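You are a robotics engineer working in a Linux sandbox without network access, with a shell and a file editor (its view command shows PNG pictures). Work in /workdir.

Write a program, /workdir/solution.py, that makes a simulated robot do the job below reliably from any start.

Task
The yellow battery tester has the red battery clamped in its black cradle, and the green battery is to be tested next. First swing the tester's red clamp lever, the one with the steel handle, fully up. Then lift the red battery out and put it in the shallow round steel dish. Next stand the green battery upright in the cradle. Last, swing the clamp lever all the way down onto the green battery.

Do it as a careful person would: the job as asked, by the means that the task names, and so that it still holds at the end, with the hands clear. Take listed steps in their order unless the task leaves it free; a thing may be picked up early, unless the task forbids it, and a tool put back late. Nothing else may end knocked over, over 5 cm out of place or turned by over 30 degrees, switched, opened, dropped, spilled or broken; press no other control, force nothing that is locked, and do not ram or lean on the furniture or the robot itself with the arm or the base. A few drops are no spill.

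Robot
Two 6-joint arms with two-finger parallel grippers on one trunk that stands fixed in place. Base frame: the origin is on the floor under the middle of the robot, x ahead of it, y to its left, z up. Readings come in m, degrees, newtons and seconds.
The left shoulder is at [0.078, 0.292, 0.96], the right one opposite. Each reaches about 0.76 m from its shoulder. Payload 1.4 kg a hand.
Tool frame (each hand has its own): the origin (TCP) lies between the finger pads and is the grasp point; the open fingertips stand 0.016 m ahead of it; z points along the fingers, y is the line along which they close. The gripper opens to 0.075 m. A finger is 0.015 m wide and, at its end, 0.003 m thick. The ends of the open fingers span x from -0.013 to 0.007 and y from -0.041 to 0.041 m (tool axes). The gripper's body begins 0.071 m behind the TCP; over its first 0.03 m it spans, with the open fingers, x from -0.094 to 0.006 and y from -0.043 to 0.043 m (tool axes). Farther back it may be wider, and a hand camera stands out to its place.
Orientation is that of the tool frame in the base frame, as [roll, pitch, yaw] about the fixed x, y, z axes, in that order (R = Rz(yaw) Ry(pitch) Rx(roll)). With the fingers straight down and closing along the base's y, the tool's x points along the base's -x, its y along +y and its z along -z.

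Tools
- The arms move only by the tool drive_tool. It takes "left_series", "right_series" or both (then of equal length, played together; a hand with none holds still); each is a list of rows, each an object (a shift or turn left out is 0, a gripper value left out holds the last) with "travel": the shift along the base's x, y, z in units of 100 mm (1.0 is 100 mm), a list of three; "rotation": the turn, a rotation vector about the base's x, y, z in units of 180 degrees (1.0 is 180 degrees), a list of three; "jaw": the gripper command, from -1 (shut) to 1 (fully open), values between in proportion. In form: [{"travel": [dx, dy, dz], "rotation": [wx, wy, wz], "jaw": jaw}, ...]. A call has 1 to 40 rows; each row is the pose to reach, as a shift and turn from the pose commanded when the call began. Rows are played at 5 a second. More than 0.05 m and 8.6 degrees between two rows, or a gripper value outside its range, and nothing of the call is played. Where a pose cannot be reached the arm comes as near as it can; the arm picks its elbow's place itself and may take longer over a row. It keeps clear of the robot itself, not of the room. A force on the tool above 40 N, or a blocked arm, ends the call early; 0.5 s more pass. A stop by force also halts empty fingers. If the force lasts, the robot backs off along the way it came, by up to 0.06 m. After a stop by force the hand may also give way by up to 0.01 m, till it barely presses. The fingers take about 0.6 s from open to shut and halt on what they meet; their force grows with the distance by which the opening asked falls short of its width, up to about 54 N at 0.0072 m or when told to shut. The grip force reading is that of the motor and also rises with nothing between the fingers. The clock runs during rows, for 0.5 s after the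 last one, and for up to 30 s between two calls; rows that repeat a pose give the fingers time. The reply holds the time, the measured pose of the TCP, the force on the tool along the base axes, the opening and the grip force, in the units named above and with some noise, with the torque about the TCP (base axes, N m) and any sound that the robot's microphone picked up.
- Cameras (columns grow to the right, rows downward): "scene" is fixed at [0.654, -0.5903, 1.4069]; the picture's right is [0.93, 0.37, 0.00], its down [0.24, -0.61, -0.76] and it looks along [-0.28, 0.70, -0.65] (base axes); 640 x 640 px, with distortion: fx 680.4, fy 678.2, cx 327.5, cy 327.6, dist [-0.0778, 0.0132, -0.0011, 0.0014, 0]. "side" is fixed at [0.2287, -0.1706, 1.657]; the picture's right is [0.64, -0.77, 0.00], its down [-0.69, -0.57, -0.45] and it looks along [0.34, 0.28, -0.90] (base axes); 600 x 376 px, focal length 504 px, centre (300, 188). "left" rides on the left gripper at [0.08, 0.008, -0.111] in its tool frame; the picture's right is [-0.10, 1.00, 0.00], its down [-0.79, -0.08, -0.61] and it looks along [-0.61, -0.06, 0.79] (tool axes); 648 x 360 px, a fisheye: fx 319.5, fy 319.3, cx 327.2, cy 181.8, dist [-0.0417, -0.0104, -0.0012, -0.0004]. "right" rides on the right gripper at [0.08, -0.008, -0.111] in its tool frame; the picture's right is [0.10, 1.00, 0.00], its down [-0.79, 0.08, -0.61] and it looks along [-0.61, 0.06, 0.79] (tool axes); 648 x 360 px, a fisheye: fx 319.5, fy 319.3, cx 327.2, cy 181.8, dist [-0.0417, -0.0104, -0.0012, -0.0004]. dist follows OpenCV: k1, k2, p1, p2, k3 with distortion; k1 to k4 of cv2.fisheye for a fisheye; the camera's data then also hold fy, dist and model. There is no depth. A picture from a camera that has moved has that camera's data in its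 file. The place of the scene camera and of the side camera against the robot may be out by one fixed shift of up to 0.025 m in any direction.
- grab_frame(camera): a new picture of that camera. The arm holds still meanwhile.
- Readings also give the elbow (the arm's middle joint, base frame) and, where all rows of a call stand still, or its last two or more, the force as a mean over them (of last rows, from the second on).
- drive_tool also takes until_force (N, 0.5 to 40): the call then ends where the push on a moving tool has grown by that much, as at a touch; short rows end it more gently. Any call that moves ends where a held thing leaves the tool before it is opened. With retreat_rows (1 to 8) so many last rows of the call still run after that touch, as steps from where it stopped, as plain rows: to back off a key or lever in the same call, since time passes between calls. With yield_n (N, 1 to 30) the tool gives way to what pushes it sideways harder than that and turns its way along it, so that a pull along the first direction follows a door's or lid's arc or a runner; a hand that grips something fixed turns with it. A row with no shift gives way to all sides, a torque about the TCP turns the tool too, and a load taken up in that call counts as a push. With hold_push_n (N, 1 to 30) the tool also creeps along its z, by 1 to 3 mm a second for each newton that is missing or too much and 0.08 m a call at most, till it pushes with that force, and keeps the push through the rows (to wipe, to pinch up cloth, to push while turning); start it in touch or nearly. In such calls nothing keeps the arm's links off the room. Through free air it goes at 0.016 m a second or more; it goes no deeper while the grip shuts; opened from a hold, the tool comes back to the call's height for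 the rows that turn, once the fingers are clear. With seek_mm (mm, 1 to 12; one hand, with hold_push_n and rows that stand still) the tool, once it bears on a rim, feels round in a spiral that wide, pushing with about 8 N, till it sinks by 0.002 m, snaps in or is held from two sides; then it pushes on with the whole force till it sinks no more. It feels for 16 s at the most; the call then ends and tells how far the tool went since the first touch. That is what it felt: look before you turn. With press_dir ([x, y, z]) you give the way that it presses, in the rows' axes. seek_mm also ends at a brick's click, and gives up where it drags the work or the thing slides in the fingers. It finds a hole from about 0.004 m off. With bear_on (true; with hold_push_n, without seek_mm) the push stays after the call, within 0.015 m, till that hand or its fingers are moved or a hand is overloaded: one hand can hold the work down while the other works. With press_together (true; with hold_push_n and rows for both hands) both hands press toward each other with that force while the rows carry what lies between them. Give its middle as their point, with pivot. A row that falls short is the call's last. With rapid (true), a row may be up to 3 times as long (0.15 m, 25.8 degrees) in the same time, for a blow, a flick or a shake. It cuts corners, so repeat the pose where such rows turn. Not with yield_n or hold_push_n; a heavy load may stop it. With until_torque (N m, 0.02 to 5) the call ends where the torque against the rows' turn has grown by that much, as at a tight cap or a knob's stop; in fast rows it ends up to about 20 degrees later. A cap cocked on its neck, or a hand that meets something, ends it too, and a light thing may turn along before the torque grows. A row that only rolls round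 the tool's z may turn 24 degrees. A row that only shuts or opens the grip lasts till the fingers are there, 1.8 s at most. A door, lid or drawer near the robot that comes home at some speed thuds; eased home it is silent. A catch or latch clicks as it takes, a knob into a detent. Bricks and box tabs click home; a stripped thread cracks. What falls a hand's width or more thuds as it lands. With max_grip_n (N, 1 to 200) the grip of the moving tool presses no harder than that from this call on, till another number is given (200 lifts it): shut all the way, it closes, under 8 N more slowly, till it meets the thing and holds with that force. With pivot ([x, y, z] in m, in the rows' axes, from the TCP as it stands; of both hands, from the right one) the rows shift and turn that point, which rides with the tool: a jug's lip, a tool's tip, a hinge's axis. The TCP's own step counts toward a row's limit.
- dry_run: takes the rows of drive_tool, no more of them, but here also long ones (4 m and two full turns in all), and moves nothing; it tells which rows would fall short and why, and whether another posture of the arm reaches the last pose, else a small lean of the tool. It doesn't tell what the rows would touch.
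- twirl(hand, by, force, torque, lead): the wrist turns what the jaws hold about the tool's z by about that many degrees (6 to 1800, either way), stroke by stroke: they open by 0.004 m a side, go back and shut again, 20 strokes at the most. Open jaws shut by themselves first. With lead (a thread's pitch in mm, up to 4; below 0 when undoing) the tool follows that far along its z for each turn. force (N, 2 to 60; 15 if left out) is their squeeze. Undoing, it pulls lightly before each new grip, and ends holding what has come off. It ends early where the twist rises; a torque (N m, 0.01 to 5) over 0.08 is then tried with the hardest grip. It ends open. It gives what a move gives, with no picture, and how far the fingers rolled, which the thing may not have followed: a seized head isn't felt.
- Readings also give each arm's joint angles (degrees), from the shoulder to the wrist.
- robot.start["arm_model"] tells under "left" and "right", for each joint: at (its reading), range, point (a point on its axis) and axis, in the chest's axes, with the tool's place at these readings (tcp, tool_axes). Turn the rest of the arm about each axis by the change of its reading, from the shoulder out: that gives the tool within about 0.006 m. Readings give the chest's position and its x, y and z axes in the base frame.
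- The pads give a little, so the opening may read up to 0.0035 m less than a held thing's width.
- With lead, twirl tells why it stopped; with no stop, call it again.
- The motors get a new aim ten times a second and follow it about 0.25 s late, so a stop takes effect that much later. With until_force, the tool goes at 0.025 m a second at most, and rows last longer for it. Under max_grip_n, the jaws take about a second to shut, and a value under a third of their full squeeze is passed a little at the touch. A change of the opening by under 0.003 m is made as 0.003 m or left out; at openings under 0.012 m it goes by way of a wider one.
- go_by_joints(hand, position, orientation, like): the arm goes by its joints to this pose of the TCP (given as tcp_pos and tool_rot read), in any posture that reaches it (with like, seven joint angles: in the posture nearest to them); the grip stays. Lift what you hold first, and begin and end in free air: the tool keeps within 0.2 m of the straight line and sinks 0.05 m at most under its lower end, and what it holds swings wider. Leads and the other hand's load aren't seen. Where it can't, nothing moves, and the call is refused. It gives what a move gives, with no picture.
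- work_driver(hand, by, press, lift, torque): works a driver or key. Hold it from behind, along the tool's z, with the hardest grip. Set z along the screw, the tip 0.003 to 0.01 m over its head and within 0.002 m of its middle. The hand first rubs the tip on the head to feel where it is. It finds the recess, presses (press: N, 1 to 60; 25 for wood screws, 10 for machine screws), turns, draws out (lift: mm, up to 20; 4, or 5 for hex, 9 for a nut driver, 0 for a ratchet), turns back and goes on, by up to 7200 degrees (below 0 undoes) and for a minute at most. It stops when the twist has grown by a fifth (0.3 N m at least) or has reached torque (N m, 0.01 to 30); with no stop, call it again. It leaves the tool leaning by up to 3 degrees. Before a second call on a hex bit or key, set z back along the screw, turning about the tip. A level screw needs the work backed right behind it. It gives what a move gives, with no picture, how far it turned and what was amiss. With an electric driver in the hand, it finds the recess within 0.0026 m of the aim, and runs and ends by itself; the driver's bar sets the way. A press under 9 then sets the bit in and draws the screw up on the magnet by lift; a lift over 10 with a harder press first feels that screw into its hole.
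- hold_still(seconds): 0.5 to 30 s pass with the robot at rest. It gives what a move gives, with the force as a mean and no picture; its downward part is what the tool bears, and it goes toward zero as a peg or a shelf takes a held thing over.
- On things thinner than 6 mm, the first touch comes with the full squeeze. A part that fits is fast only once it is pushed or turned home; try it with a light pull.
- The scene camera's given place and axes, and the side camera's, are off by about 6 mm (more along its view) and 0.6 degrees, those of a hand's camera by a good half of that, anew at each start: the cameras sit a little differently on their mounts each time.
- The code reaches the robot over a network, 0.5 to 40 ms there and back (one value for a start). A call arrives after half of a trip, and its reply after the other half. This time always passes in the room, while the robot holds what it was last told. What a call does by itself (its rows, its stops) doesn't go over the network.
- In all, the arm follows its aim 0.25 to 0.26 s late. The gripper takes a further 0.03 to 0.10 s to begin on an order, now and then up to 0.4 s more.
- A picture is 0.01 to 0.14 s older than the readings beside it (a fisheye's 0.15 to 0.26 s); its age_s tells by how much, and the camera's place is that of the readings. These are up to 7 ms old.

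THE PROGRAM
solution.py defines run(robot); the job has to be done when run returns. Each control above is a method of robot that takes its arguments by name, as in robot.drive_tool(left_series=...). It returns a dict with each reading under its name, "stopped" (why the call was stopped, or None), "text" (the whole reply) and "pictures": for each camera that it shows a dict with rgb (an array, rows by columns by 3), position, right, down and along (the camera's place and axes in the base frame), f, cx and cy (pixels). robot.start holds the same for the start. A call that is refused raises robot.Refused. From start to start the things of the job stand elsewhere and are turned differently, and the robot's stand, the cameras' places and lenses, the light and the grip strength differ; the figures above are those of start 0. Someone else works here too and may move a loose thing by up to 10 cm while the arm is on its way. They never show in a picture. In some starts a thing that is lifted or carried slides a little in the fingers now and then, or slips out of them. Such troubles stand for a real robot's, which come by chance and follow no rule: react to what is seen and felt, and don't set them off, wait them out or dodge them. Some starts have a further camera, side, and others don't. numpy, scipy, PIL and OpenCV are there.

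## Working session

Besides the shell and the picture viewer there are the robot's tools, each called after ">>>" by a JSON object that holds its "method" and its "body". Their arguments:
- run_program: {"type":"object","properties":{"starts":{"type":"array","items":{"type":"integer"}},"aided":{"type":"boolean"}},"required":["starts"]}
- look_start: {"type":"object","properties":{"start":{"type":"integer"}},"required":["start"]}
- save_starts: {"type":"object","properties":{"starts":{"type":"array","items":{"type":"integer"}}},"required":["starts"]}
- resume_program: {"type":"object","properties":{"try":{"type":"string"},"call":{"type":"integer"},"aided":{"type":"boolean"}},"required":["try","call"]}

Start 0 reads:
time: 0.0
left_tcp_pos: [0.2796, 0.1803, 1.0256]
left_tool_rot: [179.6, -0.7, 179.9]
left_ft_force: [0.1, -0.5, -0.4]
left_ft_torque: [0.01, 0.05, -0.01]
left_opening: 0.0751
left_grip_force: 0.0
left_joint angles: [24.4, 5.2, 0.0, 88.8, 86.7, 90.1, 24.4]
left_elbow: [0.1, 0.282, 1.2228]
right_tcp_pos: [0.2526, -0.1053, 1.0262]
right_tool_rot: [-179.9, 0.2, -179.9]
right_ft_force: [0.2, -0.2, 0.1]
right_ft_torque: [-0.02, -0.01, -0.01]
right_opening: 0.0751
right_grip_force: 0.0
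right_joint angles: [39.6, 8.3, 0.0, 85.1, 86.6, 90.2, 39.5]
right_elbow: [0.1051, -0.263, 1.2211]
chest position: [0.0001, 0.0001, 0.9599]
chest axes: [[1.0, -0.0002, 0.0], [0.0002, 1.0, 0.0], [0.0, 0.0, 1.0]]
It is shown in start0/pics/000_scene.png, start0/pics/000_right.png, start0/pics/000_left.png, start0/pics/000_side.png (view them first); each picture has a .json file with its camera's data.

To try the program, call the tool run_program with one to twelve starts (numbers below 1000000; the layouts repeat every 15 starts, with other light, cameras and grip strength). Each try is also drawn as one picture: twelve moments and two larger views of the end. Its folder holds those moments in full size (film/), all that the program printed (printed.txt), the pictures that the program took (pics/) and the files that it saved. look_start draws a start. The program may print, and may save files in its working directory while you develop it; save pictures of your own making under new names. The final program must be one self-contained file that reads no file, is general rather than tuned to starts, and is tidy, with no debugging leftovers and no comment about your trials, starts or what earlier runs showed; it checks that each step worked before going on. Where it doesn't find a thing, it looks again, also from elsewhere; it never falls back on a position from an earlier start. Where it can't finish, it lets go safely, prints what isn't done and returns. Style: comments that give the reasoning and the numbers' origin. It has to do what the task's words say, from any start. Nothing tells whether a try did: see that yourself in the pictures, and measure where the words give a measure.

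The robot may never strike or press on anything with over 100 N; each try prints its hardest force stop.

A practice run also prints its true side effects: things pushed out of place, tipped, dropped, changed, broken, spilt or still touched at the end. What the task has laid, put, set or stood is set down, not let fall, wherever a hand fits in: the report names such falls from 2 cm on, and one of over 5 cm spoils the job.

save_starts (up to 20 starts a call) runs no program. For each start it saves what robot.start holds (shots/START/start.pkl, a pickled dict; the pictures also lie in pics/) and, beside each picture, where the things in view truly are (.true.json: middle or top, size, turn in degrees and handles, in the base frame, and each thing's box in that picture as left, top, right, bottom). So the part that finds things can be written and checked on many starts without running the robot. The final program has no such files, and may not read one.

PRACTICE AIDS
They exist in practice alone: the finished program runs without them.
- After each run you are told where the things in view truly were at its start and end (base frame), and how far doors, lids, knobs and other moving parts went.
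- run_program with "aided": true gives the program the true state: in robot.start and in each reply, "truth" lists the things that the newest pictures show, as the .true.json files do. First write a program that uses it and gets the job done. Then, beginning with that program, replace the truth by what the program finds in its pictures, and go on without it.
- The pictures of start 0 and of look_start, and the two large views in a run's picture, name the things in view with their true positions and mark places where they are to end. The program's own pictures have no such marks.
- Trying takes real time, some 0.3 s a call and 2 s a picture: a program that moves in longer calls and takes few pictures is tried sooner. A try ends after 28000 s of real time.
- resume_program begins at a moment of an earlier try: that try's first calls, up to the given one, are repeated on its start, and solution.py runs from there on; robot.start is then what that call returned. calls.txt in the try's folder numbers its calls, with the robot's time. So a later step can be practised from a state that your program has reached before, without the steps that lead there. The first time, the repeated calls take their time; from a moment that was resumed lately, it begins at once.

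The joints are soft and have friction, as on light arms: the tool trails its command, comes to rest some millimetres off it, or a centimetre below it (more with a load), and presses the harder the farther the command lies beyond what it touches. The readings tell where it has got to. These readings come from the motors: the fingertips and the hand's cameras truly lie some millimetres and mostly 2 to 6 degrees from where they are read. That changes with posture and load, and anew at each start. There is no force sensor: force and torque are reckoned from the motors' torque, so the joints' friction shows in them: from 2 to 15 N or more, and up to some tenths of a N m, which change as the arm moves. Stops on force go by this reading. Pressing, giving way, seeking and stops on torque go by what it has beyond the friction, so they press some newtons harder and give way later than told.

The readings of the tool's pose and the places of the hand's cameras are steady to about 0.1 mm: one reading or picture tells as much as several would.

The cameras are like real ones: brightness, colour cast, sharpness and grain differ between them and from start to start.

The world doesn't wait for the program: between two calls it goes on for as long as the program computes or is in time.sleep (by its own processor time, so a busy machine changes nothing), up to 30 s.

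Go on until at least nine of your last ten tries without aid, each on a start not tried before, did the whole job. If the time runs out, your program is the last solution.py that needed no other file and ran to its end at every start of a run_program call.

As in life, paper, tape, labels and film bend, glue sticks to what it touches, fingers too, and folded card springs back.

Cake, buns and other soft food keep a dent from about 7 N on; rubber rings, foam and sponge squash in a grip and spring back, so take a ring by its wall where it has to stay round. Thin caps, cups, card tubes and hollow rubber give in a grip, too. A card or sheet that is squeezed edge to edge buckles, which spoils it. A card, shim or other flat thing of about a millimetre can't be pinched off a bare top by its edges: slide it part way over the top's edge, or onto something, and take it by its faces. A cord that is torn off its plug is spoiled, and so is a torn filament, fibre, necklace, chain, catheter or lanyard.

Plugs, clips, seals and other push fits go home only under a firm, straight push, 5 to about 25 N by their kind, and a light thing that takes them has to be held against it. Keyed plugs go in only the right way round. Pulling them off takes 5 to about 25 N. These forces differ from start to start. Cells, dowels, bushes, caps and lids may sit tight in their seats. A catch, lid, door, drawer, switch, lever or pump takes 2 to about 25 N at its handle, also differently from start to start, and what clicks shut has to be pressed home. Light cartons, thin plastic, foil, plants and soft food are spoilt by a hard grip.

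```bash
cd /workdir; ls -laR . | head -50; cat start0/pics/*.json; nproc; free -g; python3 -c "import cv2, numpy, scipy, sys; print(cv2.__version__, numpy.__version__, scipy.__version__, sys.version)"; pip list 2>/dev/null
```

```text
.:
total 16
drwxr-xr-x  4 agent agent 4096 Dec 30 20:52 .
drwxr-xr-x 22 root  root  4096 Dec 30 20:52 ..
drwxr-xr-x  2 agent agent 4096 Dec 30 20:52 pics
drwxr-xr-x  3 agent agent 4096 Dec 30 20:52 start0

./pics:
total 8
drwxr-xr-x 2 agent agent 4096 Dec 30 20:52 .
drwxr-xr-x 4 agent agent 4096 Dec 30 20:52 ..

./start0:
total 12
drwxr-xr-x 3 agent agent 4096 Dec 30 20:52 .
drwxr-xr-x 4 agent agent 4096 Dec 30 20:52 ..
drwxr-xr-x 2 agent agent 4096 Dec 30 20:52 pics

./start0/pics:
total 1768
drwxr-xr-x 2 agent agent   4096 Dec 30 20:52 .
drwxr-xr-x 3 agent agent   4096 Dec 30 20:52 ..
-rw-r--r-- 1 agent agent    276 Jan  1  1970 000_left.json
-rw-r--r-- 1 agent agent 373404 Jan  1  1970 000_left.png
-rw-r--r-- 1 agent agent    276 Jan  1  1970 000_right.json
-rw-r--r-- 1 agent agent 341307 Jan  1  1970 000_right.png
-rw-r--r-- 1 agent agent    276 Jan  1  1970 000_scene.json
-rw-r--r-- 1 agent agent 651647 Jan  1  1970 000_scene.png
-rw-r--r-- 1 agent agent    196 Jan  1  1970 000_side.json
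-rw-r--r-- 1 agent agent 408507 Jan  1  1970 000_side.png
{"position": [0.2002, 0.1878, 1.1376], "right": [0.0981, 0.9952, 0.0052], "down": [0.7938, -0.0814, 0.6027], "along": [0.6002, -0.055, -0.798], "f": 319.5, "cx": 327.2, "cy": 181.8, "fy": 319.3, "dist": [-0.0417, -0.0104, -0.0012, -0.0004], "model": "fisheye", "age_s": 0.244}{"position": [0.1725, -0.1135, 1.137], "right": [-0.1006, 0.9949, -0.0036], "down": [0.7847, 0.0816, 0.6145], "along": [0.6118, 0.059, -0.7889], "f": 319.5, "cx": 327.2, "cy": 181.8, "fy": 319.3, "dist": [-0.0417, -0.0104, -0.0012, -0.0004], "model": "fisheye", "age_s": 0.21}{"position": [0.654, -0.5903, 1.4069], "right": [0.9299, 0.3679, 0.0], "down": [0.2408, -0.6086, -0.7561], "along": [-0.2782, 0.7031, -0.6545], "f": 680.4, "cx": 327.5, "cy": 327.6, "fy": 678.2, "dist": [-0.0778, 0.0132, -0.0011, 0.0014, 0], "model": "radial", "age_s": 0.132}{"position": [0.2287, -0.1706, 1.657], "right": [0.6376, -0.7704, 0.0], "down": [-0.6899, -0.571, -0.445], "along": [0.3428, 0.2837, -0.8955], "f": 504.0, "cx": 300.0, "cy": 188.0, "age_s": 0.116}2
               total        used        free      shared  buff/cache   available
Mem:               3           0           3           0           0           3
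Swap:              0           0           0
4.12.0 2.3.5 1.16.1 3.13.15 (main, Aug  5 2026, 12:25:43) [GCC 15.3.0]
```

View /workdir/start0/pics/000_scene.png

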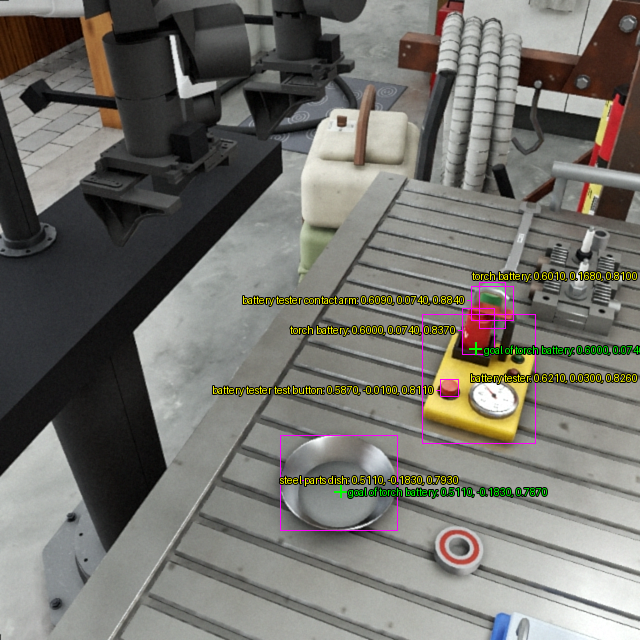

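View /workdir/start0/pics/000_right.png

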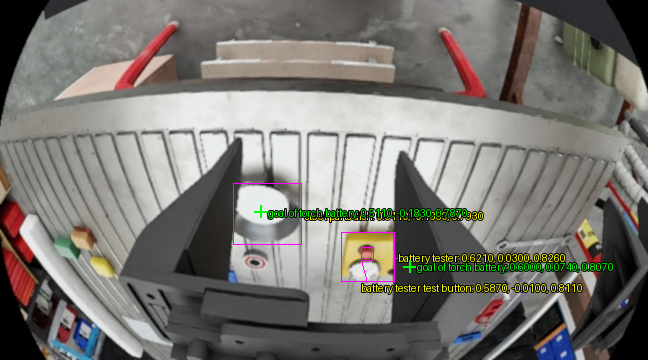

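View /workdir/start0/pics/000_left.png

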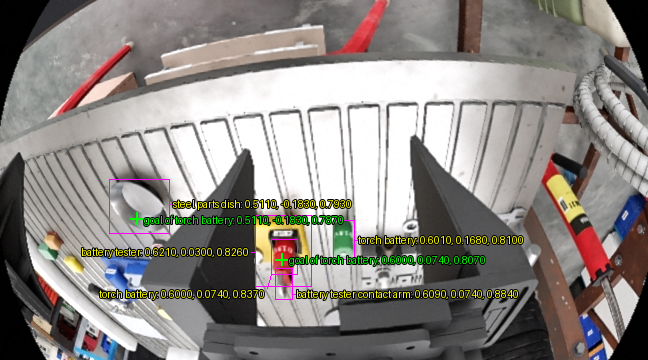

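View /workdir/start0/pics/000_side.png

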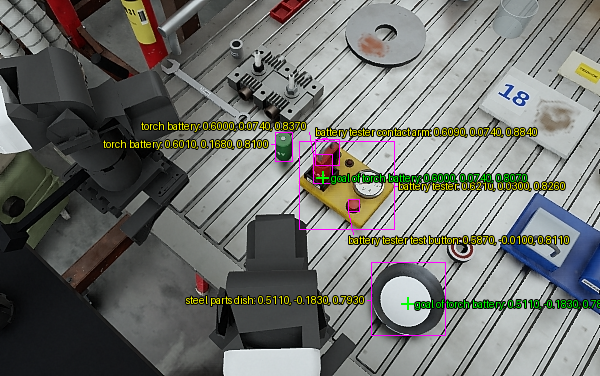

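>>> {"method": "save_starts", "body": {"starts": [0,1,2,3,4,5,6,7,8,9,10,11,12,13,14,15,16,17,18,19]}}

```text
shots/0: start.pkl, pics/000_scene.true.json, pics/000_right.true.json, pics/000_left.true.json, pics/000_side.true.json
shots/1: start.pkl, pics/000_scene.true.json, pics/000_right.true.json, pics/000_left.true.json, pics/000_side.true.json
shots/2: start.pkl, pics/000_scene.true.json, pics/000_right.true.json, pics/000_left.true.json, pics/000_side.true.json
shots/3: start.pkl, pics/000_scene.true.json, pics/000_right.true.json, pics/000_left.true.json, pics/000_side.true.json
shots/4: start.pkl, pics/000_scene.true.json, pics/000_right.true.json, pics/000_left.true.json, pics/000_side.true.json
shots/5: start.pkl, pics/000_scene.true.json, pics/000_right.true.json, pics/000_left.true.json, pics/000_side.true.json
shots/6: start.pkl, pics/000_scene.true.json, pics/000_right.true.json, pics/000_left.true.json, pics/000_side.true.json
shots/7: start.pkl, pics/000_scene.true.json, pics/000_right.true.json, pics/000_left.true.json, pics/000_side.true.json
shots/8: start.pkl, pics/000_scene.true.json, pics/000_right.true.json, pics/000_left.true.json, pics/000_side.true.json
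shots/9: start.pkl, pics/000_scene.true.json, pics/000_right.true.json, pics/000_left.true.json, pics/000_side.true.json
shots/10: start.pkl, pics/000_scene.true.json, pics/000_right.true.json, pics/000_left.true.json, pics/000_side.true.json
shots/11: start.pkl, pics/000_scene.true.json, pics/000_right.true.json, pics/000_left.true.json, pics/000_side.true.json
shots/12: start.pkl, pics/000_scene.true.json, pics/000_right.true.json, pics/000_left.true.json, pics/000_side.true.json
shots/13: start.pkl, pics/000_scene.true.json, pics/000_right.true.json, pics/000_left.true.json, pics/000_side.true.json
shots/14: start.pkl, pics/000_scene.true.json, pics/000_right.true.json, pics/000_left.true.json, pics/000_side.true.json
shots/15: start.pkl, pics/000_scene.true.json, pics/000_right.true.json, pics/000_left.true.json, pics/000_side.true.json
shots/16: start.pkl, pics/000_scene.true.json, pics/000_right.true.json, pics/000_left.true.json, pics/000_side.true.json
shots/17: start.pkl, pics/000_scene.true.json, pics/000_right.true.json, pics/000_left.true.json, pics/000_side.true.json
shots/18: start.pkl, pics/000_scene.true.json, pics/000_right.true.json, pics/000_left.true.json, pics/000_side.true.json
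shots/19: start.pkl, pics/000_scene.true.json, pics/000_right.true.json, pics/000_left.true.json, pics/000_side.true.json
```

```bash
cd /workdir; ls shots/*/pics | head -40; cat shots/0/pics/000_scene.true.json; echo; cat shots/0/pics/000_left.true.json; python3 -c "
import pickle,numpy as np
s=pickle.load(open('shots/0/start.pkl','rb'))
for k,v in s.items():
    if k=='pictures':
        for c,p in v.items(): print(c,{a:(b.shape if hasattr(b,'shape') else b) for a,b in p.items()})
    else: print(k,repr(v))
"
```

```text
shots/0/pics:
000_left.json
000_left.png
000_left.true.json
000_right.json
000_right.png
000_right.true.json
000_scene.json
000_scene.png
000_scene.true.json
000_side.json
000_side.png
000_side.true.json

shots/1/pics:
000_left.json
000_left.png
000_left.true.json
000_right.json
000_right.png
000_right.true.json
000_scene.json
000_scene.png
000_scene.true.json
000_side.json
000_side.png
000_side.true.json

shots/10/pics:
000_left.json
000_left.png
000_left.true.json
000_right.json
000_right.png
000_right.true.json
000_scene.json
000_scene.png
000_scene.true.json
000_side.json
000_side.png
{"time_s": 0.0, "things": [{"name": "battery tester contact arm", "centre": [0.609, 0.074, 0.884], "handles": [[0.608, 0.074, 0.904]], "moves": "turns", "axis": [0.0, 1.0, 0.0], "pivot": [0.637, 0.074, 0.874], "now": 1.2, "shut_open": [0.0, 100.0], "box": [471, 286, 513, 320]}, {"name": "torch battery", "centre": [0.6, 0.074, 0.837], "size": [0.031, 0.031, 0.06], "yaw": -90.0, "tilt": 0, "foot_top_z": [0.807, 0.867], "box": [462, 308, 494, 354]}, {"name": "steel parts dish", "centre": [0.511, -0.183, 0.793], "size": [0.124, 0.121, 0.027], "yaw": -167.0, "tilt": 0, "foot_top_z": [0.78, 0.807], "box": [280, 435, 397, 530]}, {"name": "torch battery", "centre": [0.601,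 0.168, 0.81], "size": [0.031, 0.031, 0.06], "yaw": -99.0, "tilt": 0, "foot_top_z": [0.78, 0.84], "box": [479, 282, 505, 328]}, {"name": "battery tester cradle", "top": [0.6, 0.074, 0.807], "size": [0.038, 0.038], "yaw": -90.0}, {"name": "battery tester test button", "centre": [0.587, -0.01, 0.811], "handles": [[0.587, -0.01, 0.817]], "moves": "slides", "axis": [0.0, 0.0, -1.0], "now": -0.0, "shut_open": [0.0, 0.005], "box": [440, 379, 458, 396]}, {"name": "battery tester", "centre": [0.621, 0.03, 0.826], "size": [0.15, 0.11, 0.092], "yaw": -90.0, "tilt": 0, "foot_top_z": [0.78, 0.872], "box": [422, 314, 535, 443]}]}
{"time_s": 0.0, "things": [{"name": "battery tester contact arm", "centre": [0.609, 0.074, 0.884], "handles": [[0.608, 0.074, 0.904]], "moves": "turns", "axis": [0.0, 1.0, 0.0], "pivot": [0.637, 0.074, 0.874], "now": 1.2, "shut_open": [0.0, 100.0], "box": [275, 268, 292, 299]}, {"name": "torch battery", "centre": [0.6, 0.074, 0.837], "size": [0.031, 0.031, 0.06], "yaw": -90.0, "tilt": 0, "foot_top_z": [0.807, 0.867], "box": [271, 239, 297, 274]}, {"name": "steel parts dish", "centre": [0.511, -0.183, 0.793], "size": [0.124, 0.121, 0.027], "yaw": -167.0, "tilt": 0, "foot_top_z": [0.78, 0.807], "box": [109, 179, 169, 233]}, {"name": "torch battery", "centre": [0.601, 0.168, 0.81], "size": [0.031, 0.031, 0.06], "yaw": -99.0, "tilt": 0, "foot_top_z": [0.78, 0.84], "box": [333, 220, 354, 259]}, {"name": "battery tester cradle", "top": [0.6, 0.074, 0.807], "size": [0.038, 0.038], "yaw": -90.0}, {"name": "battery tester test button", "centre": [0.587, -0.01, 0.811], "handles": [[0.587, -0.01, 0.817]], "moves": "slides", "axis": [0.0, 0.0, -1.0], "now": -0.0, "shut_open": [0.0, 0.005]}, {"name": "battery tester", "centre": [0.621, 0.03, 0.826], "size": [0.15, 0.11,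 0.092], "yaw": -90.0, "tilt": 0, "foot_top_z": [0.78, 0.872], "box": [255, 215, 311, 286]}]}stopped None
text 'time: 0.0\nleft_tcp_pos: [0.2796, 0.1803, 1.0256]\nleft_tool_rot: [179.6, -0.7, 179.9]\nleft_ft_force: [0.1, -0.5, -0.4]\nleft_ft_torque: [0.01, 0.05, -0.01]\nleft_opening: 0.0751\nleft_grip_force: 0.0\nleft_joint angles: [24.4, 5.2, 0.0, 88.8, 86.7, 90.1, 24.4]\nleft_elbow: [0.1, 0.282, 1.2228]\nright_tcp_pos: [0.2526, -0.1053, 1.0262]\nright_tool_rot: [-179.9, 0.2, -179.9]\nright_ft_force: [0.2, -0.2, 0.1]\nright_ft_torque: [-0.02, -0.01, -0.01]\nright_opening: 0.0751\nright_grip_force: 0.0\nright_joint angles: [39.6, 8.3, 0.0, 85.1, 86.6, 90.2, 39.5]\nright_elbow: [0.1051, -0.263, 1.2211]\nchest position: [0.0001, 0.0001, 0.9599]\nchest axes: [[1.0, -0.0002, 0.0], [0.0002, 1.0, 0.0], [0.0, 0.0, 1.0]]'
time 0.0
left_tcp_pos [0.2796, 0.1803, 1.0256]
left_tool_rot [179.6, -0.7, 179.9]
left_ft_force [0.1, -0.5, -0.4]
left_ft_torque [0.01, 0.05, -0.01]
left_opening 0.0751
left_grip_force 0.0
left_joint angles [24.4, 5.2, 0.0, 88.8, 86.7, 90.1, 24.4]
left_elbow [0.1, 0.282, 1.2228]
right_tcp_pos [0.2526, -0.1053, 1.0262]
right_tool_rot [-179.9, 0.2, -179.9]
right_ft_force [0.2, -0.2, 0.1]
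right_ft_torque [-0.02, -0.01, -0.01]
right_opening 0.0751
right_grip_force 0.0
right_joint angles [39.6, 8.3, 0.0, 85.1, 86.6, 90.2, 39.5]
right_elbow [0.1051, -0.263, 1.2211]
chest position [0.0001, 0.0001, 0.9599]
chest axes [[1.0, -0.0002, 0.0], [0.0002, 1.0, 0.0], [0.0, 0.0, 1.0]]
scene {'position': (3,), 'right': (3,), 'down': (3,), 'along': (3,), 'f': 680.4, 'cx': 327.5, 'cy': 327.6, 'fy': 678.2, 'dist': (5,), 'model': 'radial', 'age_s': 0.132, 'rgb': (640, 640, 3)}
right {'position': (3,), 'right': (3,), 'down': (3,), 'along': (3,), 'f': 319.5, 'cx': 327.2, 'cy': 181.8, 'fy': 319.3, 'dist': (4,), 'model': 'fisheye', 'age_s': 0.21, 'rgb': (360, 648, 3)}
left {'position': (3,), 'right': (3,), 'down': (3,), 'along': (3,), 'f': 319.5, 'cx': 327.2, 'cy': 181.8, 'fy': 319.3, 'dist': (4,), 'model': 'fisheye', 'age_s': 0.244, 'rgb': (360, 648, 3)}
side {'position': (3,), 'right': (3,), 'down': (3,), 'along': (3,), 'f': 504.0, 'cx': 300.0, 'cy': 188.0, 'age_s': 0.116, 'rgb': (376, 600, 3)}
arm_model {'left': {'at': [24.44, 5.24, 0.0, 88.82, 86.74, 90.09, 24.35], 'range': [[-148.0, 173.0], [-88.0, 118.0], [0.0, 0.0], [2.0, 175.0], [-88.0, 88.0], [2.0, 178.0], [-118.0, 118.0]], 'point': [[0.06, 0.3, -0.0409], [0.0782, 0.2917, 0.0], [0.0782, 0.2917, 0.0], [0.1001, 0.2817, 0.2629], [0.3265, 0.1789, 0.3054], [0.3615, 0.163, 0.2309], [0.3252, 0.1796, 0.1961]], 'axis': [[0.0, 0.0, -1.0], [0.4137, 0.9104, 0.0], [0.0, 0.0, 0.0], [0.4137, 0.9104, 0.0], [0.4137, 0.9104, 0.0], [0.9103, -0.4137, -0.0139], [0.012, -0.0072, 0.9999]], 'slides': [False, False, False, False, False, False, False], 'tcp': [0.2796, 0.1806, 0.0657], 'tool_axes': [[-0.9999, 0.0014, 0.012], [0.0015, 1.0, 0.0072], [-0.012, 0.0072, -0.9999]]}, 'right': {'at': [39.62, 8.34, 0.0, 85.06, 86.57, 90.19, 39.47], 'range':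 [[-148.0, 173.0], [-88.0, 118.0], [0.0, 0.0], [2.0, 175.0], [-88.0, 88.0], [2.0, 178.0], [-118.0, 118.0]], 'point': [[0.06, -0.3, -0.0409], [0.0754, -0.2872, 0.0], [0.0754, -0.2872, 0.0], [0.1049, -0.2628, 0.2612], [0.296, -0.1046, 0.3066], [0.3265, -0.0794, 0.2326], [0.2962, -0.1047, 0.1973]], 'axis': [[0.0, 0.0, 1.0], [-0.6376, 0.7703, 0.0], [0.0, 0.0, 0.0], [-0.6376, 0.7703, 0.0], [-0.6376, 0.7703, 0.0], [-0.7703, -0.6376, -0.0007], [0.0027, -0.0022, -1.0]], 'slides': [False, False, False, False, False, False, False], 'tcp': [0.2525, -0.1051, 0.0662], 'tool_axes': [[-1.0, -0.0026, -0.0027], [-0.0026, 1.0, -0.0022], [0.0027, -0.0022, -1.0]]}}
```

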